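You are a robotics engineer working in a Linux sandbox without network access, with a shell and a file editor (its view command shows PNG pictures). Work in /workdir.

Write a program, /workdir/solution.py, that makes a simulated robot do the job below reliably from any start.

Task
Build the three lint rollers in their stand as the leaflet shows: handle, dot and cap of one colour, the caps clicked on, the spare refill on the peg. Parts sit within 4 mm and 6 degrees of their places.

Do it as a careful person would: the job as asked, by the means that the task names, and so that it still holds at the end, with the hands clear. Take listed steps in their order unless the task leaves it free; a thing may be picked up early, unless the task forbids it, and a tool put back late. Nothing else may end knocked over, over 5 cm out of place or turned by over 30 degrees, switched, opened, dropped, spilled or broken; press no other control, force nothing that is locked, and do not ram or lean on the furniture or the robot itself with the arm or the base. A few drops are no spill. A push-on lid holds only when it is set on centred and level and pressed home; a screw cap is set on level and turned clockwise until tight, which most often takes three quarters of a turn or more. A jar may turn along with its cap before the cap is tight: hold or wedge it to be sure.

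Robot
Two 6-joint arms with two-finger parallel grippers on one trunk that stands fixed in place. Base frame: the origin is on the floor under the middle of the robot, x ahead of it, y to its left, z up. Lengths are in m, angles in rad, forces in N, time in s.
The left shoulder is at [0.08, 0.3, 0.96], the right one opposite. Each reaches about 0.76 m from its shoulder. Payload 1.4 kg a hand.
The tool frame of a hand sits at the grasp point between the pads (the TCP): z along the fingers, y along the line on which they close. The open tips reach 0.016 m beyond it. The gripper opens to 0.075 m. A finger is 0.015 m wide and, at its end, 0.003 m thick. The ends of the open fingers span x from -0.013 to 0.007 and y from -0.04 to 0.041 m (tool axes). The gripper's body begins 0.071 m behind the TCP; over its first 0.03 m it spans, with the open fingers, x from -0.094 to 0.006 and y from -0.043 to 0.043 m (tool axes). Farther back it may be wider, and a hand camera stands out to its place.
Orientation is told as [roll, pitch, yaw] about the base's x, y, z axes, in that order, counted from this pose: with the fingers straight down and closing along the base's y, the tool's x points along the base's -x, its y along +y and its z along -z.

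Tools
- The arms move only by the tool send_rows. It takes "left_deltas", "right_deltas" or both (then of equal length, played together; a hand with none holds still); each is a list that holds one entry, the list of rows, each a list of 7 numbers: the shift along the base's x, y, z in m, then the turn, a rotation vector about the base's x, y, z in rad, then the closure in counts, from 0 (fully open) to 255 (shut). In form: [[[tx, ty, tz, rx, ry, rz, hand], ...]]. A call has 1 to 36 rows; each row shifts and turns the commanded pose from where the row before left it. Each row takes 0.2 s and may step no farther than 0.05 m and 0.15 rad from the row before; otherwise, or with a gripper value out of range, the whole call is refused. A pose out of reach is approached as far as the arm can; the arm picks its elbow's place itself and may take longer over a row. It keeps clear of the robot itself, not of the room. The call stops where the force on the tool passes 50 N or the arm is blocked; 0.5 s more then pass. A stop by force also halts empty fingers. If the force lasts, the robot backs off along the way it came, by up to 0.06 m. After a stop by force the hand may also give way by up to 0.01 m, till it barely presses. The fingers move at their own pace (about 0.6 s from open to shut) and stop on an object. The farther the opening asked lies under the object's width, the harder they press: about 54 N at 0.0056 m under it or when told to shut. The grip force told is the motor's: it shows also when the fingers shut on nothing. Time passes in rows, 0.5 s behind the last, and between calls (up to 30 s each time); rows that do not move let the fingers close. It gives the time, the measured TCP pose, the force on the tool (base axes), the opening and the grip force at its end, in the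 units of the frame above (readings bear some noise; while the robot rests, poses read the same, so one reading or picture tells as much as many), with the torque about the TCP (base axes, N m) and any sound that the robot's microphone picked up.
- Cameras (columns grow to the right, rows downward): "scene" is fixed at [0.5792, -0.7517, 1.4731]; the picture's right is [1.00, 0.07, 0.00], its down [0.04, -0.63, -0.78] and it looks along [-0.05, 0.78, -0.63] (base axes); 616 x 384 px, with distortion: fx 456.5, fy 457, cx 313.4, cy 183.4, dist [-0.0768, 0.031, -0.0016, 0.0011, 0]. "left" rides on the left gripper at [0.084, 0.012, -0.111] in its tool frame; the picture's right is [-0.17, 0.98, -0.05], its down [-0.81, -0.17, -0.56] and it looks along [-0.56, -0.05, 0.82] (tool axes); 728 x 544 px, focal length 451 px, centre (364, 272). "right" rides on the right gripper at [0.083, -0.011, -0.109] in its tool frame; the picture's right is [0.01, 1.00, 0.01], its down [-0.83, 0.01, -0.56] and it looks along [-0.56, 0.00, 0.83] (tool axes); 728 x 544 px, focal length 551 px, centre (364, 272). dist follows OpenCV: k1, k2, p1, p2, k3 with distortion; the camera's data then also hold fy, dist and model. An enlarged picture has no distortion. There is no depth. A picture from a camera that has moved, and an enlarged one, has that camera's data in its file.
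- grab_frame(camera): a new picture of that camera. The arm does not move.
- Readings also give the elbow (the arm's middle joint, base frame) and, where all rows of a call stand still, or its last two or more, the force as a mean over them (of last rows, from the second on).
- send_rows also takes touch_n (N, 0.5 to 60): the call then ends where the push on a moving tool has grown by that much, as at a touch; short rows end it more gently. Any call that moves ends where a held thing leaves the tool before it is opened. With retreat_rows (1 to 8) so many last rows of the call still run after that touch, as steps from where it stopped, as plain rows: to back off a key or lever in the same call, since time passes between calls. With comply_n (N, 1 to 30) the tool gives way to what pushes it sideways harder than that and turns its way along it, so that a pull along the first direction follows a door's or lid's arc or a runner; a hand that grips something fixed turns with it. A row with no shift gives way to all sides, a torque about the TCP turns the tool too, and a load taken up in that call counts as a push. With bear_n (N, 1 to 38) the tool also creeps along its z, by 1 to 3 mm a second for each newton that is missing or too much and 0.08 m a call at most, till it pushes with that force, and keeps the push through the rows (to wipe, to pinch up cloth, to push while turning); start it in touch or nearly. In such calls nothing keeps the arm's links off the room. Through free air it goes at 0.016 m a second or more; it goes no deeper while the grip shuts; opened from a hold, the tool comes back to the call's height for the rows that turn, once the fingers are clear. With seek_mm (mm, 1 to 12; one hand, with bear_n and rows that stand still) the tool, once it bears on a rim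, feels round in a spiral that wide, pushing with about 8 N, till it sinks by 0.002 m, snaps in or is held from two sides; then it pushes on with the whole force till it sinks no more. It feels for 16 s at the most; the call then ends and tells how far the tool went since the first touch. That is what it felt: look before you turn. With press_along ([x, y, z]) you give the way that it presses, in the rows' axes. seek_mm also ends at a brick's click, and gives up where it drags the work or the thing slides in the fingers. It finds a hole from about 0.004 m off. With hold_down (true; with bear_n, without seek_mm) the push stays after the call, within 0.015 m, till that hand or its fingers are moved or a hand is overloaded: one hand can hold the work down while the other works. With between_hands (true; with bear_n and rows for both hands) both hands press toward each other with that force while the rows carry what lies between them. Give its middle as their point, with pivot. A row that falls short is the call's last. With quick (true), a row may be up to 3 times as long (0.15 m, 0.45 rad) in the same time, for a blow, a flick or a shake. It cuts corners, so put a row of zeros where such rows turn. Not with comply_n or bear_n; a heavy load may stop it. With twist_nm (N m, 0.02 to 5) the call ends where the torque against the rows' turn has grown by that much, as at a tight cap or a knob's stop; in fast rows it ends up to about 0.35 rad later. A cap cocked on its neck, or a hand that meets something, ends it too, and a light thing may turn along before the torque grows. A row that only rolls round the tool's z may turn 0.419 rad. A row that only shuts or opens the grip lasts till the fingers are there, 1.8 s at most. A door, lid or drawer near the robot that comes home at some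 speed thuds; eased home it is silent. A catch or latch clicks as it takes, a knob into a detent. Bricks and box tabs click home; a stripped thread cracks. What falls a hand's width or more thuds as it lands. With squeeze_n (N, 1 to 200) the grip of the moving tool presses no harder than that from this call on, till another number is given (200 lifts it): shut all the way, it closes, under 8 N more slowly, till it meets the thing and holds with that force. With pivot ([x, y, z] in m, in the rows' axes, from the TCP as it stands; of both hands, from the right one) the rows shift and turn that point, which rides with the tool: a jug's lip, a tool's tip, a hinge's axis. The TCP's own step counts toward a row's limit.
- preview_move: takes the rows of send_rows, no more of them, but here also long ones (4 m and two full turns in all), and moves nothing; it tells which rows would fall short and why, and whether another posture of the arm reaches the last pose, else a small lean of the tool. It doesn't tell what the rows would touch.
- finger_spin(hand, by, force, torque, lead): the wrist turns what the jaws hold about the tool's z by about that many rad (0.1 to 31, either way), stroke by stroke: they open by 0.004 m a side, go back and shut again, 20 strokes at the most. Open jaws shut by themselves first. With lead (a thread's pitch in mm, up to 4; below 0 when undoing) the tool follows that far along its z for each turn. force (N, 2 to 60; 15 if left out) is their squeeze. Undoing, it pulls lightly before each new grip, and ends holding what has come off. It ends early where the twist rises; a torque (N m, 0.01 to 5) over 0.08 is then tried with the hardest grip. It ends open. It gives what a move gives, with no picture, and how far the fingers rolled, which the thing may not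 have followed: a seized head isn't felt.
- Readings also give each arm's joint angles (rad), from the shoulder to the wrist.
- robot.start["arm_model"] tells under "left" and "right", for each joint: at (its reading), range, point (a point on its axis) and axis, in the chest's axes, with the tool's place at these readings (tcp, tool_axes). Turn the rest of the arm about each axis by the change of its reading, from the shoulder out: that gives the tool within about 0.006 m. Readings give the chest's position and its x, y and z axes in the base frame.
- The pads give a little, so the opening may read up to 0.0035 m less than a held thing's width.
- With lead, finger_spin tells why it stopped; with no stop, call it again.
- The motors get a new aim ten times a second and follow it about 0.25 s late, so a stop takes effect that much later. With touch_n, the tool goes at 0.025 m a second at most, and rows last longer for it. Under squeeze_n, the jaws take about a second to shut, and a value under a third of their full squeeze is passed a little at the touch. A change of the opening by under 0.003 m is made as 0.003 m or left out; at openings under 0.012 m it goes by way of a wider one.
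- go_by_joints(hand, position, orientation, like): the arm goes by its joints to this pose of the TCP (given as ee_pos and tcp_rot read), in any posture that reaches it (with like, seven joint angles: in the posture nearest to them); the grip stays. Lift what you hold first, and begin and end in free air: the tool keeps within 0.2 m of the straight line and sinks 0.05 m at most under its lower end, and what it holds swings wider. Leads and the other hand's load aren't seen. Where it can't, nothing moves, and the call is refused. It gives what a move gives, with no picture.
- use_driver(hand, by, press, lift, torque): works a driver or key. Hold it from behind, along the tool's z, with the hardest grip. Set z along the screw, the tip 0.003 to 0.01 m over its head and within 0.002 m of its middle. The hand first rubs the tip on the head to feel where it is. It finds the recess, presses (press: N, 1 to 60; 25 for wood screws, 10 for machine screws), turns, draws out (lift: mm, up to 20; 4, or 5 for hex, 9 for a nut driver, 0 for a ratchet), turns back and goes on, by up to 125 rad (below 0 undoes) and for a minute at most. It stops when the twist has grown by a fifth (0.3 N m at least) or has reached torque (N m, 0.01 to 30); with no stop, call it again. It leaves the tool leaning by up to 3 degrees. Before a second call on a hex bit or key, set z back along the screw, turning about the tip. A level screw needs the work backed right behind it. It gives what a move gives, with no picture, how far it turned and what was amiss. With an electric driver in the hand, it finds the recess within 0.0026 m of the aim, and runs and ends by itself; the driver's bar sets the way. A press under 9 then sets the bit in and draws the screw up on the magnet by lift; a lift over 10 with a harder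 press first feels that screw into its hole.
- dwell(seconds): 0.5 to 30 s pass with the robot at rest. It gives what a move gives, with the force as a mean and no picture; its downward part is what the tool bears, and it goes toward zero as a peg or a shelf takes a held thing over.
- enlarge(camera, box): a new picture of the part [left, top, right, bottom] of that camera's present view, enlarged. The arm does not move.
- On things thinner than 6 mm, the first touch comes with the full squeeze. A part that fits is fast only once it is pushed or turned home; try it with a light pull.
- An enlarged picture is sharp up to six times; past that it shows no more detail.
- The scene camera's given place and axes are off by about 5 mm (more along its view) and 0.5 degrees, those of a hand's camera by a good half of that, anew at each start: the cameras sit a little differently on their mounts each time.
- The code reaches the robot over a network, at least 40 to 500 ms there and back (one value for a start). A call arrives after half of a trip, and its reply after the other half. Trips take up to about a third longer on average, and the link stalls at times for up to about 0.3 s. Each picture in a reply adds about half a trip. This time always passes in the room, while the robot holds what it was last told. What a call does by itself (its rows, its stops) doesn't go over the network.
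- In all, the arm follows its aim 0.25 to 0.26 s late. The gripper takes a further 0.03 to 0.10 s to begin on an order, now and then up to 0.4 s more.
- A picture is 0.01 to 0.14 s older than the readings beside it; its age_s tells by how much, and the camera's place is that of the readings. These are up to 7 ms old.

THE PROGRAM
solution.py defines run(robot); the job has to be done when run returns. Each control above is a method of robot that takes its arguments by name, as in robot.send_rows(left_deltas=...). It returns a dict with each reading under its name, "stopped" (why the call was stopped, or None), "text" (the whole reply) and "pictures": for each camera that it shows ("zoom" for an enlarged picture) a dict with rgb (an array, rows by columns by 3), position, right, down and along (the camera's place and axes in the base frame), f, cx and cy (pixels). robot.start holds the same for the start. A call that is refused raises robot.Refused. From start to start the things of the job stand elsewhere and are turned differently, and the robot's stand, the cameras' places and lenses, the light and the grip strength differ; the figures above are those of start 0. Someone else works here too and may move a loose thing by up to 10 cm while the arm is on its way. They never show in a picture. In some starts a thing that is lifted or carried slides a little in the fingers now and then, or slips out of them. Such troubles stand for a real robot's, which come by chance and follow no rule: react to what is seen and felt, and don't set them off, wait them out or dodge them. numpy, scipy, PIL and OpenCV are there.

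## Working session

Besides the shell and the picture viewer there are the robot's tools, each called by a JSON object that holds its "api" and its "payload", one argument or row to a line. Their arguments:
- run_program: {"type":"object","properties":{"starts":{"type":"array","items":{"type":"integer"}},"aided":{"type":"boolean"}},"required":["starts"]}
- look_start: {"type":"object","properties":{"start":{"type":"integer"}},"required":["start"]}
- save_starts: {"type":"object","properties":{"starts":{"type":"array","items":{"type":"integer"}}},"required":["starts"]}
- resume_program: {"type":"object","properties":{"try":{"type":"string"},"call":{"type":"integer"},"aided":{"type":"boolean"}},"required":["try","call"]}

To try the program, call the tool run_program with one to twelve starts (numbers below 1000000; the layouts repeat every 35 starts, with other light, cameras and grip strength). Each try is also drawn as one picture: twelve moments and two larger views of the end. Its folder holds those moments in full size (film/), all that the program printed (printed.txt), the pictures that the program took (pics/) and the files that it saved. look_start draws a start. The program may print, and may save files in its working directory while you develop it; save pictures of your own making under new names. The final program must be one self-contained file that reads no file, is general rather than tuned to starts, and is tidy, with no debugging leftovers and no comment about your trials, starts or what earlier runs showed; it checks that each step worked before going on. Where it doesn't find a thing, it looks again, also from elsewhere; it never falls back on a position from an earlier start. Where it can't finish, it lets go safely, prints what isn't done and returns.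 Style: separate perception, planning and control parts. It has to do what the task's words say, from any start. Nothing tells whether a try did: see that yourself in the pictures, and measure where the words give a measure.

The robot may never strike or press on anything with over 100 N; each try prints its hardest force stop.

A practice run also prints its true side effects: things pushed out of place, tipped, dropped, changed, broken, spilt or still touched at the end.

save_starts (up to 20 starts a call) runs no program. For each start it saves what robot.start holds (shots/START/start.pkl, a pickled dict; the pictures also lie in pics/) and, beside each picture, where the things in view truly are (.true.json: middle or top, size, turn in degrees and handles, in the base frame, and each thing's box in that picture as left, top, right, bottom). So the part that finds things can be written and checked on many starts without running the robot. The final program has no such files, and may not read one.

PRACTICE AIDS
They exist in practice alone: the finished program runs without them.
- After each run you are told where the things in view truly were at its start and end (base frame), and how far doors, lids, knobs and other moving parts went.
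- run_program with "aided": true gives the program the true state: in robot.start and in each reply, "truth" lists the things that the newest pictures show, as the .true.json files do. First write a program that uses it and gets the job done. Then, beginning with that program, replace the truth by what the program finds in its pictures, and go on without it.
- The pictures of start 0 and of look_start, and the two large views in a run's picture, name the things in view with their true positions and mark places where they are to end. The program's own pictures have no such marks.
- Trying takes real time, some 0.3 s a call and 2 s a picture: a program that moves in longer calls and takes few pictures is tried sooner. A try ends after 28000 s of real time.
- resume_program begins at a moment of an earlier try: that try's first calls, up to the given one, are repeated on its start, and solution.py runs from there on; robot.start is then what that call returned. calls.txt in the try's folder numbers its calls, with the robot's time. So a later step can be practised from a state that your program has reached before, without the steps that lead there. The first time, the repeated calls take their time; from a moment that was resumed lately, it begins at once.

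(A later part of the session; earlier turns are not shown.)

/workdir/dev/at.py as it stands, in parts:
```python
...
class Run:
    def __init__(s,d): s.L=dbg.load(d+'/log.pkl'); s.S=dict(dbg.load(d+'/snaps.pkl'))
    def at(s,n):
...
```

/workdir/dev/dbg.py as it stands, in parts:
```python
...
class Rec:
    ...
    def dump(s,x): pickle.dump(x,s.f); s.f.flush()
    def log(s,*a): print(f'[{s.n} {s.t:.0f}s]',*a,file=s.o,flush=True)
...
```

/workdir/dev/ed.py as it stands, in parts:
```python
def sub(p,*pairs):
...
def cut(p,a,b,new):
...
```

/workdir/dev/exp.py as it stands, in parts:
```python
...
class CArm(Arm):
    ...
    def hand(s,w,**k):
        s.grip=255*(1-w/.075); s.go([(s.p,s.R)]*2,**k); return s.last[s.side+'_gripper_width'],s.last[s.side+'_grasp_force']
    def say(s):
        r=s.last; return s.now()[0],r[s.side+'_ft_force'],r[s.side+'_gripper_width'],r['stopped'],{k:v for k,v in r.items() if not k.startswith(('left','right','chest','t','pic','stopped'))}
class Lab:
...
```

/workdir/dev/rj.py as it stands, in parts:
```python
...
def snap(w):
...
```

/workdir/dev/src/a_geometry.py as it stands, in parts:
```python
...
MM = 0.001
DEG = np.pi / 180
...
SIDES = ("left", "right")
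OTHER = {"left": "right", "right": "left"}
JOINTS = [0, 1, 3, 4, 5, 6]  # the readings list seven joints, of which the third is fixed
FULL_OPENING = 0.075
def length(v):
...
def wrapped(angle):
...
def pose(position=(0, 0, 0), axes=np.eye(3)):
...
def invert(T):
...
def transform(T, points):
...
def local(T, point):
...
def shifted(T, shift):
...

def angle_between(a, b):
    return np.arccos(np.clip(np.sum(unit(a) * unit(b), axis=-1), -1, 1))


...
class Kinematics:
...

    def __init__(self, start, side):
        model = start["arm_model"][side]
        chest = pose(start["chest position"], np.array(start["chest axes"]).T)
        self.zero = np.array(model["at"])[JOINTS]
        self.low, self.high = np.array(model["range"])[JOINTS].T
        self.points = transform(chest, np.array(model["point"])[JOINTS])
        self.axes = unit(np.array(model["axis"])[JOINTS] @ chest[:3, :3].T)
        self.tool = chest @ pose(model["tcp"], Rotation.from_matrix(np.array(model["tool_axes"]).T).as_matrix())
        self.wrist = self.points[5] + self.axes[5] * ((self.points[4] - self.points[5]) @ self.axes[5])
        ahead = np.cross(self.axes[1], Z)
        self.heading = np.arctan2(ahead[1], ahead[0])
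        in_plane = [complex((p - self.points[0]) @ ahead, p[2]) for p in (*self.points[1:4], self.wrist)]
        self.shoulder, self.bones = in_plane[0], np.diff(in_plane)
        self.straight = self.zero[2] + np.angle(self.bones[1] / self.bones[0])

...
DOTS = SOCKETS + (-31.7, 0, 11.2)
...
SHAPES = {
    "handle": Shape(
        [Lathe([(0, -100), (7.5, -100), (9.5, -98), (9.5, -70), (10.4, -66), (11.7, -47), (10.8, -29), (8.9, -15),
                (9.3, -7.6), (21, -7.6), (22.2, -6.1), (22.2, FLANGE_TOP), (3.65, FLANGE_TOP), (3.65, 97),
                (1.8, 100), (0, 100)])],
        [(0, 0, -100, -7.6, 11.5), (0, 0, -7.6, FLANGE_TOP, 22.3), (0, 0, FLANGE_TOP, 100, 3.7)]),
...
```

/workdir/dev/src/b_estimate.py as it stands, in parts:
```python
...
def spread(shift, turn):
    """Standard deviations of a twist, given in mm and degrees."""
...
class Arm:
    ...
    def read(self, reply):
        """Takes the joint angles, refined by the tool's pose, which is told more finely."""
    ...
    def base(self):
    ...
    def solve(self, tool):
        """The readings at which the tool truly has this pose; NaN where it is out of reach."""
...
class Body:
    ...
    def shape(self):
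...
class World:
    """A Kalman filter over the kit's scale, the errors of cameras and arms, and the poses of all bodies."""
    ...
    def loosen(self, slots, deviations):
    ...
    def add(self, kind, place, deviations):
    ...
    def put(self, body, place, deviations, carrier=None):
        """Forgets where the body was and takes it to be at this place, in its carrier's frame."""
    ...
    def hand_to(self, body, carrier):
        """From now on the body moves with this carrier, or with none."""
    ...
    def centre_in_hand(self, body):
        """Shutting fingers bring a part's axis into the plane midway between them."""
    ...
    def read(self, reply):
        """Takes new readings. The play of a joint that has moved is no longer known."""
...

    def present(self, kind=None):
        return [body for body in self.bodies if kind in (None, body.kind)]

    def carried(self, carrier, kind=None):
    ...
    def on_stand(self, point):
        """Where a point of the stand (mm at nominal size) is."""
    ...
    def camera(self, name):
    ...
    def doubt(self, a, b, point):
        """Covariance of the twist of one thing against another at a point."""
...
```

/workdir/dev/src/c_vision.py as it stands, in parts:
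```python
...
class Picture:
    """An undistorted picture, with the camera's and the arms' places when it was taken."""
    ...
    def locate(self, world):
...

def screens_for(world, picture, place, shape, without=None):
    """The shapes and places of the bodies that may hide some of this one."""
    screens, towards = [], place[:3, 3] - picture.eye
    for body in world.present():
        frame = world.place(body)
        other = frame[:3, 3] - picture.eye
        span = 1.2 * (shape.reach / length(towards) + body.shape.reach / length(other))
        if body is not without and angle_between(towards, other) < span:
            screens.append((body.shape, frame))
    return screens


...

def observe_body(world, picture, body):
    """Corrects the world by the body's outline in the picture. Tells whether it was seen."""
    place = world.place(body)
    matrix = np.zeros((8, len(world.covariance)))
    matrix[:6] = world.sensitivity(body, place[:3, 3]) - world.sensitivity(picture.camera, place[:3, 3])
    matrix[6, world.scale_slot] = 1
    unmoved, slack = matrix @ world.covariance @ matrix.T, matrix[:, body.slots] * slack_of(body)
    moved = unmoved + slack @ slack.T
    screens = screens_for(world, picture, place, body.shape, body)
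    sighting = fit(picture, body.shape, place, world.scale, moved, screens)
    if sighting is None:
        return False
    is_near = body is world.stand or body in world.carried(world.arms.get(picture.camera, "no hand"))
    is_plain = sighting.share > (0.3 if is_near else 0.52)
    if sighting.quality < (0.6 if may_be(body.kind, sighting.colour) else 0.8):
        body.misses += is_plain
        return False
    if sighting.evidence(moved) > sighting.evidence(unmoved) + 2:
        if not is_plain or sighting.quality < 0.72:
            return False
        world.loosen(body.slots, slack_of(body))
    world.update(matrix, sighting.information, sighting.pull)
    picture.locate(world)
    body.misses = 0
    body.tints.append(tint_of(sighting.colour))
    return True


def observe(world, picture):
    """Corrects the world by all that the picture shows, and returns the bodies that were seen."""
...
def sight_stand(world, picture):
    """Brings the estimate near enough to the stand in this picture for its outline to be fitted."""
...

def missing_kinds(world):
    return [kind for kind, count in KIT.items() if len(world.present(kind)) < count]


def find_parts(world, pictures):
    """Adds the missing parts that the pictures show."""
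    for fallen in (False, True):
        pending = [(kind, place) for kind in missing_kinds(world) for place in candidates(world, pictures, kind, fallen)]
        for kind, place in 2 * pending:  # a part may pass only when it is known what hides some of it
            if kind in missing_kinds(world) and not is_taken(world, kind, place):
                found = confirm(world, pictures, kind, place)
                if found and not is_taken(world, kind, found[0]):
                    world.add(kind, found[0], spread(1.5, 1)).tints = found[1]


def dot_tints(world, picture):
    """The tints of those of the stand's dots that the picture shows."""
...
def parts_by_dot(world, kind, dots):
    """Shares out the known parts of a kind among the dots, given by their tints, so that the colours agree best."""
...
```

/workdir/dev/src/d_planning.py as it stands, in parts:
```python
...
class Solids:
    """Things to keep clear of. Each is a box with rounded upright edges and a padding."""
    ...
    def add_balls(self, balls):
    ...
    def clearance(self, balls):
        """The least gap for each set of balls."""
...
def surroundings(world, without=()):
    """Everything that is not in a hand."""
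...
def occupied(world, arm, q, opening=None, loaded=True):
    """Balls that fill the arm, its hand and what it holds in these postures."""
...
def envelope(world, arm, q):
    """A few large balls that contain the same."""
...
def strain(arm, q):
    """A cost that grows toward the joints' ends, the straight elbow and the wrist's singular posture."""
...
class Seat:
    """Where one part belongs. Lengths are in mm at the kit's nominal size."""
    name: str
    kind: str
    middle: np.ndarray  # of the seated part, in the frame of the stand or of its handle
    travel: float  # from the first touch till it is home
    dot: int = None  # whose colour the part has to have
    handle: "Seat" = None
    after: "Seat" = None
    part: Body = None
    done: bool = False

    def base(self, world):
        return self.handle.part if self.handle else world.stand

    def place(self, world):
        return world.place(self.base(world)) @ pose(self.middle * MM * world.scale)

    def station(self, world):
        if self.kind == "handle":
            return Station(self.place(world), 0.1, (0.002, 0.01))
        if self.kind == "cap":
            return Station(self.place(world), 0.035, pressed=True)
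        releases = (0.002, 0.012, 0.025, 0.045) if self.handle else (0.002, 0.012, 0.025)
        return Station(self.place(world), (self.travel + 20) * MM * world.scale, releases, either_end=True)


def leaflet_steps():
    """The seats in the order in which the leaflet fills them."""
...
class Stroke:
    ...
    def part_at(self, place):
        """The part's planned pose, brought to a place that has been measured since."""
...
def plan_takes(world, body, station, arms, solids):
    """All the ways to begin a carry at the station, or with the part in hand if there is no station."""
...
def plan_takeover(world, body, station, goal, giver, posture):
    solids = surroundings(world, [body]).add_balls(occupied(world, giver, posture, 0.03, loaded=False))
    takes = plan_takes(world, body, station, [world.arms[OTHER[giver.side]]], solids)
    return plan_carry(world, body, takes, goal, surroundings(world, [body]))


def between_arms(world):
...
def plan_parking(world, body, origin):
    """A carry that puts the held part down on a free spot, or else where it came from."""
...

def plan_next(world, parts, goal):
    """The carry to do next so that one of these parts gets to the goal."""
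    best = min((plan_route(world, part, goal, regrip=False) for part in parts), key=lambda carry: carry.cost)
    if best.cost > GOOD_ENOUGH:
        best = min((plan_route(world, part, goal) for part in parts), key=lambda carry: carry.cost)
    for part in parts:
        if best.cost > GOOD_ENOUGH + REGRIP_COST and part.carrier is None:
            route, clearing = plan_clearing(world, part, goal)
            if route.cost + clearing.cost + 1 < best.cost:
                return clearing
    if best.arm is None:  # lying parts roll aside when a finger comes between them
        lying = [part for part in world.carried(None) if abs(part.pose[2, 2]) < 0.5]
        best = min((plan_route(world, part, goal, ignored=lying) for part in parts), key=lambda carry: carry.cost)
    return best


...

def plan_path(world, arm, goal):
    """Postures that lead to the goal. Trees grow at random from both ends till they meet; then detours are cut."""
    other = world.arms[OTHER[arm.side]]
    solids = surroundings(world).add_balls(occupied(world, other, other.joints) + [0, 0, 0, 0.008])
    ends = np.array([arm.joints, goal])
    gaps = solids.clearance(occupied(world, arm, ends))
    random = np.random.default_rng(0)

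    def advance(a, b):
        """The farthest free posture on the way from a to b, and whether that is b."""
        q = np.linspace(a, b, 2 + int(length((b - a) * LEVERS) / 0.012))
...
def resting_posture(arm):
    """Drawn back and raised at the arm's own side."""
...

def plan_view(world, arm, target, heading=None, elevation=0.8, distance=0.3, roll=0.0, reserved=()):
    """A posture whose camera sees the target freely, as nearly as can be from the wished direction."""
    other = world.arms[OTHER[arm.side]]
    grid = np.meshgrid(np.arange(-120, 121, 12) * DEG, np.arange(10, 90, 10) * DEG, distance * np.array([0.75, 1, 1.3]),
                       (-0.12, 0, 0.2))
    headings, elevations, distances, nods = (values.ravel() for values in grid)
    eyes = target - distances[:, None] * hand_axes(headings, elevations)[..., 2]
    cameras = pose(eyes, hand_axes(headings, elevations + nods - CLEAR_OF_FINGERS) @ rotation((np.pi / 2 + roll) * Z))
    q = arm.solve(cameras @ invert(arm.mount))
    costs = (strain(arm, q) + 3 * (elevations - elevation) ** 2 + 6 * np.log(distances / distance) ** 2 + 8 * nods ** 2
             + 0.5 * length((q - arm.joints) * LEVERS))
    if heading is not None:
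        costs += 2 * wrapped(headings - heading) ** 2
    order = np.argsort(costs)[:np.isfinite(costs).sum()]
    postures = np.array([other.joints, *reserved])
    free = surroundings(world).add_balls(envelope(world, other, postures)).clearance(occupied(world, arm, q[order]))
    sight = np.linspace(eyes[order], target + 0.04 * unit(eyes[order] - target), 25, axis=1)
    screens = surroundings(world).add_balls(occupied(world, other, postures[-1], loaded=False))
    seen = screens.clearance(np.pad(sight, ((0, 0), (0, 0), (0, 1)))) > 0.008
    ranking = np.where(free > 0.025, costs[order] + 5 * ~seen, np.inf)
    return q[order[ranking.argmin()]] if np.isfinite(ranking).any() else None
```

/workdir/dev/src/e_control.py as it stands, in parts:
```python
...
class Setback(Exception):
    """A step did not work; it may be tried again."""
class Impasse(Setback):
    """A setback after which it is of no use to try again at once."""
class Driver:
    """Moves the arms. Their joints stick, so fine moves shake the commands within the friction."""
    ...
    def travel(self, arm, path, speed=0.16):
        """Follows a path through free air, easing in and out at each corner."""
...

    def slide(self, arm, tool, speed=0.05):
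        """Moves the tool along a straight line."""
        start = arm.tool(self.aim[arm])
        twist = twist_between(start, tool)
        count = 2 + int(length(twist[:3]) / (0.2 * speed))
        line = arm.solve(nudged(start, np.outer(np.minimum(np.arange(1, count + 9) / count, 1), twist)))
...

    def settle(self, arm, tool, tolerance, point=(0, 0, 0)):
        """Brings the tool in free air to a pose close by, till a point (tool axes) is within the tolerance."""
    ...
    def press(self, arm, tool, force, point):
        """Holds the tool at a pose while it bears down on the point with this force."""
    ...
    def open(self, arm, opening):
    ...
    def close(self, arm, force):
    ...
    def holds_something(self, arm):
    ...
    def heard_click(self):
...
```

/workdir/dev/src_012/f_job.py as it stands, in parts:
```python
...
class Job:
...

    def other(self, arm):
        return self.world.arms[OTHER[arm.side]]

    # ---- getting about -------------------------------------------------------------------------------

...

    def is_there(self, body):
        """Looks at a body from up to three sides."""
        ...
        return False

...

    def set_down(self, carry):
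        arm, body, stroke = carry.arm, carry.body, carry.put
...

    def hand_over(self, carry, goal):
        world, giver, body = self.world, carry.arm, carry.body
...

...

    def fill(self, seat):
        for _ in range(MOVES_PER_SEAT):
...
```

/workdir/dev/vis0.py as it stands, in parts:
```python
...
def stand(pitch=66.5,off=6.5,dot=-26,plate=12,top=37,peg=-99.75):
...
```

```bash
cd /workdir/dev; export OMP_NUM_THREADS=1 OPENBLAS_NUM_THREADS=1; rm src/f_job.py; python3 - <<'E'
from ed import *
sub('c_vision.py',('body in world.carried(world.arms.get(picture.camera, "no hand"))','isinstance(body.carrier, Arm) and body.carrier.side == picture.camera'))
sub('b_estimate.py',('''    def present(self, kind=None):''','''    def other(self, arm):
        return next(other for other in self.arms.values() if other is not arm)

    def present(self, kind=None):'''))
sub('a_geometry.py',('OTHER = {"left": "right", "right": "left"}\n',''))
s=open('src/d_planning.py').read().replace('world.arms[OTHER[arm.side]]','world.other(arm)').replace('world.arms[OTHER[giver.side]]','world.other(giver)'); open('src/d_planning.py','w').write(s)
sub('d_planning.py',('''    def station(self, world):
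''','''    def entry(self, world):
        """How high over its place the part first touches."""
        return self.travel * MM * world.scale

    def offset(self, world, body):
        """How far the part's lower end is beside and above its place."""
        place = invert(self.place(world)) @ world.place(body)
        end = place[:3, 3] + (Z - place[:3, 2] * np.sign(place[2, 2])) * body.shape.top * world.scale
        return length(end[:2]), end[2]

    def station(self, world):
'''),("(self.travel + 20) * MM * world.scale, releases","self.entry(world) + 0.022, releases"))
sub('e_control.py',('''    def slide(self''','''    def reach(self, arm, posture):
        """Takes the arm to the posture by a free path. Tells whether there is one."""
        path = plan_path(self.world, arm, posture)
        if path:
            self.travel(arm, path)
        return bool(path)

    def rest(self, arm):
        return length(resting_posture(arm) - arm.joints) < 0.15 or self.reach(arm, resting_posture(arm))

    def go(self, arm, postures):
        """Takes the arm to the last of these postures, with the other arm clear of them all."""
        world, other = self.world, self.world.other(arm)
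        needed = Solids().add_balls(envelope(world, arm, np.array(postures)))
        if needed.clearance(occupied(world, other, other.joints)) > 0.01 and self.reach(arm, postures[-1]):
            return
        if not ((self.rest(other) or self.rest(arm) and self.rest(other)) and self.reach(arm, postures[-1])):
            raise Setback(f"no free path for the {arm.side} arm")

    def slide(self'''))
E
cat > src/f_scout.py <<'E'
# ======================================================================================================
# Skills: looking about
# ======================================================================================================

# Turn from the arm's own direction, elevation and roll (rad), distance (m).
CALIBRATION_VIEWS = ((0, 0.9, 0, 0.42), (0.5, 1.0, 0.7, 0.34), (-0.5, 1.0, -0.7, 0.34), (-0.6, 0.6, 1.2, 0.33),
                     (0, 0.5, 0, 0.36), (0.6, 0.6, -1.2, 0.33), (0, 1.2, 0, 0.25))
# A point in the board's frame (m) and the turn from the arm's own direction (rad).
SURVEY_VIEWS = ((0.12, -0.25, 0.4), (0.04, -0.27, 0), (0.12, -0.25, -0.4), (-0.08, -0.27, -0.5), (-0.1, -0.12, 0.3),
                (0.04, -0.03, 0), (-0.1, 0.05, 0), (-0.08, 0.17, -0.3), (0.04, 0.17, -0.4), (-0.05, 0.27, 0),
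                (-0.05, 0.27, 0.5))


class Scout:
    """Takes the cameras to where they see what is to be known."""

    def __init__(self, robot, world, driver):
        self.robot, self.world, self.driver = robot, world, driver
        self.dots = [[] for _ in DOTS]  # their tints
        self.last_seen = None  # the point on the table under a part that has just been lost

    def picture(self, arm):
        return Picture(self.world, arm.side, self.robot.grab_frame(camera=arm.side)["pictures"][arm.side])

    def scene_picture(self, target, span):
        """The scene camera's view of so wide a span round the target, or None if it is out of view."""
        scene, seen = self.robot.start["pictures"]["scene"], local(self.world.camera("scene"), target)
        size = np.array(np.shape(scene["rgb"])[1::-1])
        pixel = scene["f"] * seen[:2] / seen[2] + (scene["cx"], scene["cy"])
        if np.any(abs(pixel - size / 2) > 0.52 * size):
            return None
        half = size * np.clip(scene["f"] * span / seen[2] / size[1], 1 / 6, 0.9) / 2
        middle = pixel.clip(half, size - half)
        reply = self.robot.enlarge(camera="scene", box=np.r_[middle - half, middle + half].astype(int).tolist())
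        return Picture(self.world, "scene", reply["pictures"]["zoom"])

    def view(self, arm, target, turn=0.0, **wishes):
        """A picture of the target, turned by so much from the arm's own direction; None if the arm has no view."""
        posture = plan_view(self.world, arm, target, turn, **wishes)
        return self.picture(arm) if posture is not None and self.driver.reach(arm, posture) else None

    def study(self, *pictures):
        """Corrects the world by the pictures. Returns the bodies that were seen."""
        seen = []
        for picture in filter(None, pictures):
            picture.locate(self.world)
            seen += observe(self.world, picture)
        return seen

    def look(self, *arms):
        """Looks with each of these hands from where it is."""
        return self.study(*map(self.picture, arms))

    def free_arm_near(self, point):
        return min(self.world.arms.values(),
                   key=lambda arm: len(self.world.carried(arm)) + length(arm.kinematics.points[0] - point))

    def look_for_stand(self):
        world = self.world
        for ahead, aside, arm in itertools.product((0.11, 0, 0.23), (0, 0.15), world.arms.values()):
            if not world.carried(arm):
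                self.driver.rest(world.other(arm))
                target = between_arms(world) + (ahead, aside * np.sign(arm.kinematics.points[1, 1]), -0.3)
                picture = self.view(arm, target, elevation=1.0, distance=0.42)
                if picture and sight_stand(world, picture) and world.stand in self.study(picture):
                    return
        raise Impasse("the stand is nowhere to be seen")

    def calibrate(self):
        """Looks at the stand from many postures, which tells the errors of the arms and their cameras."""
        world = self.world
        self.look_for_stand()
        for arm in world.arms.values():
            self.driver.rest(world.other(arm))
            for turn, elevation, roll, distance in CALIBRATION_VIEWS:
                middle = world.stand.pose[:3, 3]
                picture = self.view(arm, middle, turn, elevation=elevation, roll=roll, distance=distance)
                if picture and np.trace(world.doubt(world.stand, arm.side, middle)[:3, :3]) > 0.008 ** 2:
                    sight_stand(world, picture)
                if self.study(picture):
                    world.board = world.stand.pose
                    for dot, tint in dot_tints(world, picture).items():
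                        self.dots[dot].append(tint)
        if not all(self.dots):
            raise Setback("the stand's dots were not all seen")

    def search(self):
        """Looks for the missing parts: first round the place where one was lost, then all over the table."""
        world, pictures, rounds = self.world, [], []
        if self.last_seen is not None:
            rounds.append([(self.last_seen, turn, 1.05) for turn in (0.5, 0, -0.5)])
        for sign, elevation, size in ((1, 1.05, 1), (-1, 0.8, 1.4)):
            rounds.append([(transform(world.board, size * np.array([[x, y, 0]]))[0], sign * turn, elevation)
                           for x, y, turn in SURVEY_VIEWS])
        for views in rounds:
            for arm in world.arms.values():
                self.driver.rest(arm)
            try:
                world.searching = True
                for picture in filter(None, self.survey(views)):
                    self.study(picture)
                    pictures.append(picture)
            finally:
                world.searching = False
            find_parts(world, pictures)
            if not missing_kinds(world):
                break
        self.last_seen = None

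    def survey(self, views):
        for arm, group in itertools.groupby(views, lambda view: self.free_arm_near(view[0])):
            for target, turn, elevation in group:
                yield self.view(arm, target, turn, elevation=elevation, distance=0.42)
            self.driver.rest(arm)
        for target, _, _ in views[1::4]:
            yield self.scene_picture(target, 0.42)

    def is_there(self, body):
        """Looks at a body from up to three sides."""
        target = self.world.place(body)[:3, 3]
        arm = self.free_arm_near(target)
        for turn, elevation in ((0, 0.8), (0.6, 0.5), (-0.6, 1.0)):
            if body in self.study(self.view(arm, target, turn, elevation=elevation, distance=0.3)):
                return True
            self.driver.rest(self.world.other(arm))
        return False

    def check(self, bodies):
        """Makes sure that these bodies are where they are thought to be."""
        for body in bodies:
            if body.misses and not self.is_there(body):
                if body is self.world.stand:
                    self.look_for_stand()
                else:
                    self.lose(body)
                raise Setback(f"a {body.kind} is no longer where it was")

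    def lose(self, body):
        self.last_seen = self.world.place(body)[:3, 3] * [1, 1, 0] + self.world.board[2, 3] * Z
        self.world.bodies.remove(body)
E
cat > src/g_handling.py <<'E'
# ======================================================================================================
# Skills: handling the parts
# ======================================================================================================

SQUEEZE = {"handle": 200, "drum": 40, "refill": 20, "cap": 200}  # N; 200 is the gripper's all
PRESS_STEPS = (6, 12, 18, 23, 28, 33, 38)  # N
# Where a part is set on its seat, try after try (mm): along the way that it skids, so that it skids in, and across.
ENTRY_TRIES = ((-2.5, 0), (-4, 1.5), (-4, -1.5), (-2.5, 0), (-3, 3), (-3, -3), (-6, 0))


class Hands:
    """Takes parts, sets them down, passes them on and fits them."""

    def __init__(self, world, driver, scout):
        self.world, self.driver, self.scout = world, driver, scout
        self.origins = {}  # the station at which each part was last taken

    def withdraw(self, arm, stroke):
        """Goes back to the top of the stroke, the way that the hand came."""
        for _ in range(3):
            tool = arm.tool()
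            rise = (arm.tool(stroke.postures[-1]) - tool)[:3, 3] @ stroke.up
            try:
                return self.driver.slide(arm, shifted(tool, rise * stroke.up), 0.06)
            except Setback as setback:
                print(setback)

    def grasp(self, carry):
        """Comes down round the part, looking as it goes, and shuts the fingers on it."""
        world, driver, arm, body, stroke = self.world, self.driver, carry.arm, carry.body, carry.take

        def tool_at(height):
            return shifted(stroke.part_at(world.place(body)) @ carry.grip.tool, height * stroke.up)

        for height, speed, tolerance in ((0.036, 0.06, (2, 2, 5)), (0.001, 0.035, 1.2 if body.kind == "cap" else 2)):
            driver.slide(arm, tool_at(height + 0.002), speed)
            if body not in self.scout.look(arm) and body.misses and not isinstance(body.carrier, Arm):
                raise Setback(f"the {body.kind} is not seen between the fingers")
            driver.settle(arm, tool_at(height), np.multiply(tolerance, MM))
        driver.close(arm, SQUEEZE[body.kind])
        if abs(arm.opening + 0.001 - carry.grip.width) > 0.004:
            driver.open(arm, max(stroke.opening, arm.opening + 0.008))
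            body.misses += 1
            raise Setback(f"the fingers missed the {body.kind}")
        world.hand_to(body, arm)
        world.centre_in_hand(body)

    def take(self, carry):
        world, scout, arm, body, stroke = self.world, self.scout, carry.arm, carry.body, carry.take
        self.driver.open(arm, stroke.opening)
        self.driver.go(arm, stroke.postures)
        scout.study(scout.scene_picture(body.pose[:3, 3], 0.3), scout.picture(arm))
        near = [other for other in world.carried(None) if length((other.pose - body.pose)[:3, 3]) < 0.25]
        if any(other.misses for other in near):
            scout.check(near)
            self.driver.go(arm, stroke.postures)
        if length((world.place(body) - stroke.part)[:3, 3]) > 0.006:
            raise Setback(f"the {body.kind} has shifted")
        self.origins[body] = stroke.station
        try:
            self.grasp(carry)
        finally:
            self.withdraw(arm, stroke)
        self.look_at_held(body)

    def look_at_held(self, body, *more_arms):
        """Measures how the part lies in the fingers."""
        arm = body.carrier
        if not self.driver.holds_something(arm):
            raise Setback(f"the {body.kind} slipped out of the fingers")
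        pictures = [self.scout.picture(each) for each in (arm, *more_arms)]
        if body not in self.scout.study(*pictures):
            self.world.loosen(body.slots, spread((8, 1, 8), (2, 12, 2)))
            self.scout.study(*pictures)

    def bring(self, carry):
        """Takes the held part to the top of its stroke, and makes sure that it is still held as planned."""
        self.driver.go(carry.arm, carry.put.postures)
        self.look_at_held(carry.body)
        planned = invert(carry.grip.tool)
        if length((carry.body.pose - planned)[:3] @ [[0, 0], [0, 0], [0.04, -0.04], [1, 1]] * [1, 1]).max() > 0.008:
            raise Setback(f"the {carry.body.kind} has slid in the fingers")

    def set_down(self, carry):
        arm, body, stroke = carry.arm, carry.body, carry.put
        self.bring(carry)
        tool = stroke.part @ invert(body.pose)
        try:
            self.driver.slide(arm, shifted(tool, 0.011 * Z))
            self.driver.settle(arm, shifted(tool, 0.009 * Z), 0.002)
            self.driver.slide(arm, shifted(tool, -0.002 * Z), 0.02)
            self.driver.open(arm, stroke.opening)
            self.world.put(body, stroke.part, spread(3, 1))
        finally:
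            self.withdraw(arm, stroke)

    def put_away(self, body):
        carry = plan_parking(self.world, body, self.origins[body])
        if carry.arm is None:
            raise Impasse(f"there is no place to put the {body.kind} down")
        self.set_down(carry)

    def let_go(self, body):
        """Lowers the held part as far as there is room, and opens the hand there."""
        arm = body.carrier
        tools = shifted(arm.tool(), np.outer(np.arange(0, -0.4, -0.004), Z))
        q = np.nan_to_num(arm.solve(tools))
        free = np.isfinite(strain(arm, q)) & (surroundings(self.world).clearance(occupied(self.world, arm, q)) > 0)
        self.driver.slide(arm, tools[max(free.argmin() - 1, 0)])
        self.driver.open(arm, arm.opening + 0.016)
        self.scout.lose(body)
        self.driver.slide(arm, tools[0])

    def hand_over(self, carry, goal):
        world, driver, giver, body = self.world, self.driver, carry.arm, carry.body
        driver.go(giver, carry.put.postures[::-1])
        self.look_at_held(body)
        station = replace(carry.put.station, pose=world.place(body))
        takeover = plan_takeover(world, body, station, goal, giver, giver.joints)
        if takeover.arm is None:
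            raise Setback(f"the other hand cannot take the {body.kind}")
        driver.open(takeover.arm, takeover.take.opening)
        if not driver.reach(takeover.arm, takeover.take.postures[-1]):
            raise Setback(f"the other hand cannot get to the {body.kind}")
        self.look_at_held(body, takeover.arm)
        try:
            self.grasp(takeover)
        except Setback:
            self.withdraw(takeover.arm, takeover.take)
            raise
        driver.open(giver, carry.put.opening)
        self.withdraw(giver, carry.put)
        driver.rest(giver)
        self.look_at_held(body)

    def tool_over(self, seat, carry, height, aside=0.0):
        """The tool's pose that has the held part so high over its seat."""
        place = shifted(seat.place(self.world) @ pose(height * Z), aside)
        return carry.put.part_at(place) @ invert(carry.body.pose)

    def mouth(self, seat):
        return (seat.place(self.world) @ (0, 0, seat.entry(self.world) - SHAPES[seat.kind].top * self.world.scale, 1))[:3]

    def line_up(self, seat, carry):
        """Brings the held part just over its seat, and has the other hand look at the two from two sides."""
        world, scout, arm, watcher = self.world, self.scout, carry.arm, self.world.other(carry.arm)
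        height, stack = seat.entry(world) + 0.011, [seat.base(world), *world.carried(seat.base(world))]
        reserved = [carry.put.postures[-1], carry.put.postures[0], arm.solve(self.tool_over(seat, carry, height))]
        side = np.sign(np.cross(self.mouth(seat) - watcher.kinematics.points[0], watcher.tool()[:3, 2])[2])
        for turn in (0.65 * side, -0.65 * side):
            picture = scout.view(watcher, self.mouth(seat), turn, elevation=0.45, distance=0.28, reserved=reserved)
            seen = scout.study(picture or scout.scene_picture(self.mouth(seat), 0.25))
            if any(body.misses for body in stack) and not any(body in seen for body in stack):
                world.stand.misses += 2
                raise Setback("the seat is not seen where it was")
            if turn * side > 0:
                self.driver.slide(arm, self.tool_over(seat, carry, height))
                world.loosen(carry.body.slots, spread(0.8, 0.4))
                scout.look(watcher)

    def enter(self, seat, carry, along, across):
        """Sets the held part's end on its seat, so far beside the middle, and tells whether it went in."""
        world, driver, arm = self.world, self.driver, carry.arm
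        skid, entry = driver.skid(arm, self.mouth(seat)), seat.entry(world)
        aside = along * skid + across * np.cross(Z, skid)
        hover = self.tool_over(seat, carry, entry + 0.007, aside)
        driver.settle(arm, hover, MM * np.array([1.3, 1.3, 5]), local(hover, self.mouth(seat)))
        driver.slide(arm, self.tool_over(seat, carry, entry - 0.016, aside / 2), 0.012)
        if seat.kind == "cap":
            self.scout.look(world.other(arm))
            beside, above = seat.offset(world, carry.body)
            return driver.heard_click() or beside < 0.004 and above < 0.004 and self.press_home(seat, carry.body)
        return seat.offset(world, carry.body)[1] < entry - 0.006

    def press_home(self, seat, body):
        """Bears down on the held part, harder step by step, till a cap clicks or another part is down."""
        world, driver, arm = self.world, self.driver, body.carrier
        home, point = shifted(arm.tool(), -seat.offset(world, body)[1] * Z), world.place(body)[:3, 3]
        try:
            for force in PRESS_STEPS if body.kind == "cap" else PRESS_STEPS[:2]:
                driver.press(arm, home, force, point)
                above = seat.offset(world, body)[1]
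                if driver.heard_click() if body.kind == "cap" else above < 0:
                    return True
                if above < -0.004 - 0.0007 * force:  # more than the arm bends: the part is giving way in the fingers
                    break
            return False
        finally:
            driver.press(arm, home, 0, point)

    def insert(self, seat, carry):
        """Puts the held part on its seat and lets go of it. A cap is let go only when it has clicked."""
        world, driver, arm, body = self.world, self.driver, carry.arm, carry.body
        for attempt, (along, across) in enumerate(MM * np.array(ENTRY_TRIES)):
            if attempt:
                driver.slide(arm, self.tool_over(seat, carry, seat.entry(world) + 0.011), 0.03)
                self.unsettle(seat)
                self.look_at_held(body, world.other(arm))
            if attempt % 3 == 0:
                self.line_up(seat, carry)
            if self.enter(seat, carry, along, across):
                if seat.kind != "cap":
                    driver.slide(arm, self.tool_over(seat, carry, carry.put.release), 0.04)
                return driver.open(arm, carry.put.opening)
        raise Setback("it does not go in")

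    def unsettle(self, seat):
        """A touch may have shifted the stand a little, and tipped a handle in its socket."""
        self.world.loosen(self.world.stand.slots, spread((0.5, 0.5, 0), (0, 0, 0.2)))
        if seat.handle:
            self.world.loosen(seat.handle.part.slots, spread((0.4, 0.4, 0), 0.3))

    def press_again(self, seat):
        """Grips a part that is on its seat but not home, and presses it down."""
        world, body = self.world, seat.part
        station = replace(seat.station(world), pose=world.place(body), releases=(0.0,), either_end=False)
        takes = plan_takes(world, body, station, world.arms.values(), surroundings(world, [body]))
        if not takes:
            raise Impasse("it cannot be gripped again")
        carry = min(takes, key=lambda take: take.cost)
        self.driver.open(carry.arm, carry.take.opening)
        self.driver.go(carry.arm, carry.take.postures)
        try:
            self.grasp(carry)
            self.press_home(seat, body)
        finally:
            self.driver.open(carry.arm, carry.take.opening)
            world.hand_to(body, seat.base(world))
            self.withdraw(carry.arm, carry.take)
E
cat > src/h_job.py <<'E'
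# ======================================================================================================
# Job
# ======================================================================================================

MOVES_PER_SEAT = 12
PASSES = 3
TIME_LIMIT = 7000  # s


class Job:
    def __init__(self, robot):
        self.world = World(robot.start)
        self.driver = Driver(robot, self.world)
        self.scout = Scout(robot, self.world, self.driver)
        self.hands = Hands(self.world, self.driver, self.scout)
        self.seats = leaflet_steps()

    def held_parts(self):
        """The parts in the hands. One that has left its hand is lost."""
        held = [body for arm in self.world.arms.values() for body in self.world.carried(arm)]
        for body in held:
            if not self.driver.holds_something(body.carrier):
                self.scout.lose(body)
        return [body for body in held if body in self.world.bodies]

    def parts_for(self, seat):
        """The parts that may go on the seat; only the one in hand, if there is one."""
        parts = [part for part in self.world.present(seat.kind) if not isinstance(part.carrier, Body)]
        if seat.dot is not None:
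            match = parts_by_dot(self.world, seat.kind, self.scout.dots).get(seat.dot)
            parts = [part for part in parts if part is match]
        return [part for part in parts if part.carrier] or parts

    def inspect(self, seat, body, height=0.0):
        """Sees whether a part that was let go so high over its seat is on it, and whether it is home."""
        world, scout = self.world, self.scout
        self.hands.unsettle(seat)
        watcher = min(world.arms.values(), key=lambda arm: self.driver.closure[arm] > 0 and -length(
            (arm.tool() - seat.place(world))[:3, 3]))
        for rise in (0, height) if height > 0.01 else (0,):
            place = pose(seat.middle * MM * world.scale + rise * Z)
            world.put(body, place, spread((0.7, 0.7, 6), 0.5), seat.base(world))
            if body in scout.look(watcher) or scout.is_there(body):
                beside, above = seat.offset(world, body)
                seat.part = body
                seat.done = beside < 0.004 and above < 0.003 and (seat.kind != "cap" or self.driver.heard_click())
                return
        seat.part = None
        scout.lose(body)

    def fit(self, seat, carry):
        driver, arm, body = self.driver, carry.arm, carry.body
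        self.hands.bring(carry)
        try:
            self.hands.insert(seat, carry)
        finally:
            height = seat.offset(self.world, body)[1]
            if seat.kind == "cap" and driver.heard_click() and driver.holds_something(arm):
                driver.open(arm, carry.put.opening)
            self.hands.withdraw(arm, carry.put)
            if not driver.holds_something(arm):
                self.inspect(seat, body, self.world.other(arm), height)

    def advance(self, seat):
        """Does the next thing that brings a part to the seat."""
        world, scout, hands = self.world, self.scout, self.hands
        for body in self.held_parts():
            if seat.part or body not in self.parts_for(seat):
                hands.put_away(body)
        scout.check([body for body in world.carried(None) if body.misses > 1 or body in self.parts_for(seat)])
        if seat.part:
            hands.press_again(seat)
            self.inspect(seat, seat.part, None, seat.offset(world, seat.part)[1])
            return
        if scout.last_seen is not None or not self.parts_for(seat):
            scout.search()
            if seat.kind in missing_kinds(world) and seat.tried:
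                self.inspect(seat, world.add(seat.kind, pose(), np.zeros(6)), None, 0)
                scout.last_seen = None
                if seat.part:
                    return
        if not self.parts_for(seat):
            raise Impasse("its part is nowhere to be seen")
        goal = seat.station(world)
        carry = plan_next(world, self.parts_for(seat), goal)
        if carry.arm is None:
            raise Impasse("no way was found to bring its part there")
        if carry.take:
            hands.take(carry)
            if carry.body in self.parts_for(seat):
                return  # to plan again with the grip as it has turned out
        if carry.put.station is goal:
            seat.tried = True
            self.fit(seat, carry)
        elif carry.put.station.in_air:
            hands.hand_over(carry, goal)
        else:
            hands.set_down(carry)

    def attempt(self, what, action, times, is_done=lambda: True):
        """Repeats an action till it goes through with this outcome. Tells whether it did."""
        for _ in range(times):
            try:
                action()
                if is_done():
                    return True
            except Setback as setback:
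                print(f"{what}: {setback}")
                if isinstance(setback, Impasse):
                    break
        return False

    def fill(self, seat):
        self.driver.sounds = ""
        for _ in range(MOVES_PER_SEAT):
            if seat.done or self.driver.reply["t"] > TIME_LIMIT:
                return
            try:
                self.advance(seat)
            except Setback as setback:
                print(f"{seat.name}: {setback}")
                if isinstance(setback, Impasse):
                    return

    def review(self):
        """Looks the whole stand over, and reopens the seats whose parts are not home."""
        world, scout, seen = self.world, self.scout, []
        for arm in world.arms.values():
            self.driver.rest(world.other(arm))
            seen += scout.study(scout.view(arm, world.on_stand(130 * Z), elevation=0.5, distance=0.4))
        for seat in self.seats:
            if seat.done and seat.kind in ("refill", "cap"):
                if seat.part in seen or scout.is_there(seat.part):
                    seat.done = max(seat.offset(world, seat.part)) < 0.004
                else:
                    scout.lose(seat.part)
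                    seat.part, seat.done = None, False

    def clear_hands(self):
        for body in self.held_parts():
            try:
                self.hands.put_away(body)
            except Impasse:
                self.hands.let_go(body)
        for arm in 2 * list(self.world.arms.values()):
            self.driver.rest(arm)

    def run(self):
        if all(persist(step) for step in (self.scout.calibrate, self.scout.search)):
            for _ in range(PASSES):
                for seat in self.seats:
                    if seat.after is None or seat.after.done:
                        self.fill(seat)
                persist(self.clear_hands)
                persist(self.review)
                if all(seat.done for seat in self.seats):
                    break
        persist(self.clear_hands)
        open_seats = [seat.name for seat in self.seats if not seat.done]
        print("Not done: " + ", ".join(open_seats) if open_seats else "All parts are in their places.")


def persist(step, times=3):
    """Repeats a step till it goes through. Tells whether it did."""
    for _ in range(times):
        try:
            step()
            return True
        except Setback as setback:
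            print(setback)
    return False


def run(robot):
    Job(robot).run()
E
python3 - <<'E'
from ed import *
cut('h_job.py','    def attempt(','    def fill(','')
sub('h_job.py',("def inspect(self, seat, body, height=0.0):","def inspect(self, seat, body, watcher, height):"),
('''        watcher = min(world.arms.values(), key=lambda arm: self.driver.closure[arm] > 0 and -length(
            (arm.tool() - seat.place(world))[:3, 3]))
''',''),("if body in scout.look(watcher) or","if watcher and body in scout.look(watcher) or"))
sub('d_planning.py',("    done: bool = False\n","    tried: bool = False\n    done: bool = False\n"),
("def plan_view(world, arm, target, heading=None, elevation=0.8, distance=0.3, roll=0.0, reserved=()):","def plan_view(world, arm, target, turn, elevation, distance, roll=0.0, reserved=()):"),
('''    if heading is not None:
        costs += 2 * wrapped(headings - heading) ** 2
''','''    costs += 2 * wrapped(headings - np.arctan2(towards[1], towards[0]) - turn) ** 2
'''),('''from the wished direction."""
    other = world.other(arm)
''','''from the wished direction."""
    other, towards = world.other(arm), target - arm.kinematics.points[0]
'''),
('''    def offset(self, world, body):''','''    def mouth(self, world):
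        """Where the part's lower end is then."""
        return (self.place(world) @ (0, 0, self.entry(world) - SHAPES[self.kind].top * world.scale, 1))[:3]

    def offset(self, world, body):'''))
cut('g_handling.py','    def mouth(','    def line_up','')
s=open('src/g_handling.py').read().replace('self.mouth(seat)','seat.mouth(world)'); open('src/g_handling.py','w').write(s)
sub('g_handling.py',('''        planned = invert(carry.grip.tool)
        if length((carry.body.pose - planned)[:3] @ [[0, 0], [0, 0], [0.04, -0.04], [1, 1]] * [1, 1]).max() > 0.008:
''','''        change = carry.grip.tool @ carry.body.pose
        if length(change[:3, 3]) > 0.007 or angle_between(change[:3, 2], Z) > 7 * DEG:
'''))
E
cat > hook.py <<'E'
import dbg,rj,pickle,numpy as np,cv2,os,time,traceback,resource
def run(robot,G,prepare=None):
    np.set_printoptions(suppress=True,precision=3,linewidth=220)
    r=dbg.Rec(robot); Job,Scout,Hands,Seat,D=(G[k] for k in('Job','Scout','Hands','Seat','Driver')); job=Job(r); w=job.world; os.makedirs('ov',exist_ok=True); G['print']=lambda *a:r.log('PRINT',*a); Arm=G['Arm']; length=G['length']
    nm=lambda b:b.kind[0]+str((b.slots[0]-67)//6); SN=open('snaps.pkl','wb')
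    def wrap(cls,name,pre=None,post=None):
        f=cls[name] if isinstance(cls,dict) else getattr(cls,name)
        def g(*a,**k):
            if pre: pre(*a,**k)
            x=f(*a,**k)
            if post: post(x,*a,**k)
            return x
        if isinstance(cls,dict): cls[name]=g
        else: setattr(cls,name,g)
    st={}
    def post_pic(x,p,*a): p.n=r.n; p.truth=r.last_truth
    wrap(G['Picture'],'__init__',post=post_pic)
    def pre_obs(w,p): st['m']={b:(b.misses,b.pose) for b in w.bodies}; st['q']={}; pickle.dump((p.n,rj.snap(w)),SN); SN.flush()
    wrap(G,'fit',post=lambda x,*a:st.__setitem__('f',x))
    wrap(G,'observe_body',post=lambda x,w,p,b:st['q'].__setitem__(b,st['f']))
    def true(p,b):
        T=[np.array(t['centre']) for t in p.truth if b.kind in t['name']]; c=w.place(b)[:3,3]
        e=min((c-t for t in T),key=length,default=None); return None if e is None or length(e)>.04 else e
    def post_obs(seen,w,p):
        im=cv2.cvtColor(p.rgb,cv2.COLOR_RGB2BGR).copy(); miss=[b for b in w.bodies if b.misses>st['m'][b][0]]
        mv=[f"{nm(b)}:{length((b.pose-st['m'][b][1])[:3,3])*1e3:.1f}mm,{np.degrees(G['angle_between'](b.pose[:3,2],st['m'][b][1][:3,2])):.1f}d" for b in seen if b.kind!='stand' and (length((b.pose-st['m'][b][1])[:3,3])>.0025 or G['angle_between'](b.pose[:3,2],st['m'][b][1][:3,2])>.04)]
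        for b in seen+miss:
            P=w.place(b); o=G['Outline'](p,b.shape,P,w.scale,G['screens_for'](w,p,P,b.shape,b),8)
            for u in o.pixels: cv2.circle(im,tuple(np.round(u*16).astype(int)),12 if b in seen else 24,(255,0,255) if b in seen else (0,0,255),-1,cv2.LINE_AA,4)
        cv2.putText(im,f'{p.n} {p.camera}',(5,25),0,.9,(0,255,255),2); cv2.imwrite(f'ov/{p.n:04d}.jpg',im); te=[]
        for b in seen:
            if isinstance(b.carrier,Arm) and b.carrier.side!=p.camera and st.get('seat'):
                e,f=true(p,b),true(p,st['seat'].base(w))
                if e is not None and f is not None: te=['err',((e-f)[:2]*1e3).round(1)]
        r.log('   pic',p.camera,' '.join(map(nm,seen)),*(['MISS',*[f"{nm(b)}:{st['q'][b].quality:.2f}" for b in miss]] if miss else []),*(['MOVED',*mv] if mv else []),*te)
    wrap(G,'observe',pre_obs,post_obs)
    pit=lambda T:np.degrees(np.arctan2(-T[2,2],-T[2,0]))
    def post_plan(c,w,parts,goal):
        pickle.dump((-r.n,rj.snap(w)),SN); SN.flush()
        r.log('  plan',f"{nm(c.body)} {c.arm.side} cost {c.cost:.1f} take {c.take and round(float(c.take.cost),1)} put {c.put.cost:.1f} pitch {pit(c.put.part@c.grip.tool):.0f} h {c.grip.tool[2,3]*1e3:.0f} rel {c.put.release} {'GOAL' if c.put.station is goal else 'AIR' if c.put.station.in_air else 'TABLE'}" if c.arm else 'NONE')
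    wrap(G,'plan_next',post=post_plan)
    wrap(G,'plan_path',post=lambda x,*a:x or (r.log('  NOPATH',a[1].side,a[2]),pickle.dump((-r.n,rj.snap(w)),SN)))
    def post_view(x,w,a,t,turn,**k):
        if x is None: return r.log('  NOVIEW',a.side)
        d=t-(a.tool(x)@a.mount)[:3,3]; r.log(f'    view {a.side} head {np.degrees(np.arctan2(d[1],d[0])):.0f} elev {np.degrees(np.arcsin(-d[2]/length(d))):.0f} d {length(d):.2f}')
    wrap(G,'plan_view',post=post_view)
    wrap(G,'find_parts',post=lambda x,*a:r.log('found',' '.join(f'{nm(b)}{w.place(b)[:3,3]}' for b in w.carried(None)),'missing',G['missing_kinds'](w),'scale',round(w.scale,3)))
    def pre_fill(s,seat): st['seat']=seat; st['was']=seat.done; seat.done or r.log('FILL',seat.name)
    wrap(Job,'fill',pre_fill,lambda x,s,seat:st['was'] or r.log('DONE' if seat.done else 'FAILED',seat.name))
    for C,ns in((Hands,('grasp','set_down','hand_over','press_again','line_up','put_away','let_go')),(Scout,('is_there','search')),(Job,('review',))):
        for n in ns: wrap(C,n,lambda s,*a,n=n:r.log('  '+n,nm(a[0]) if n=='is_there' else ''))
    wrap(Hands,'enter',post=lambda x,s,seat,c,a,b:r.log('  enter','ok' if x else 'NOTIN',a*1e3,b*1e3))
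    wrap(Seat,'offset',post=lambda x,*a:r.log('    offset',(np.array(x)*1e3).round(1)))
    err=lambda a,T:((a.tool()-T)[:3,3]*1e3).round(1)
    wrap(D,'settle',post=lambda x,s,a,T,*k:r.log('    settle',err(a,T)))
    wrap(D,'slide',post=lambda x,s,a,T,*k:r.log('    slide',err(a,T),'F',s.reply[a.side+'_ft_force']))
    wrap(D,'travel',post=lambda x,s,a,p,*k:r.log('    travel',a.side,len(p),err(a,a.tool(p[-1])),*(['FAR'] if length(err(a,a.tool(p[-1])))>14 else [])))
    wrap(D,'press',post=lambda x,s,a,T,F,*k,**kk:r.log('    press',F,err(a,T),'F',s.reply[a.side+'_ft_force']))
    wrap(D,'close',post=lambda x,s,a,F:r.log('    close',a.opening,s.reply[a.side+'_grasp_force']))
    t0=time.time(); c0=time.process_time()
    try:
        if prepare: prepare(job,r)
        job.run()
    except BaseException: r.log('CRASH',traceback.format_exc()); raise
    finally: r.log('END real',round(time.time()-t0),'cpu',round(time.process_time()-c0),'done',sum(s.done for s in job.seats),'MB',resource.getrusage(0).ru_maxrss//1024)
E
python3 build.py h2.py; python3 -m pyflakes sol.py 2>&1 | head; python3 -c "import sol"; free -m
```

```text
python3.13: No module named pyflakes
               total        used        free      shared  buff/cache   available
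Mem:            3983         375        3484          13         347        3607
Swap:              0           0           0
```

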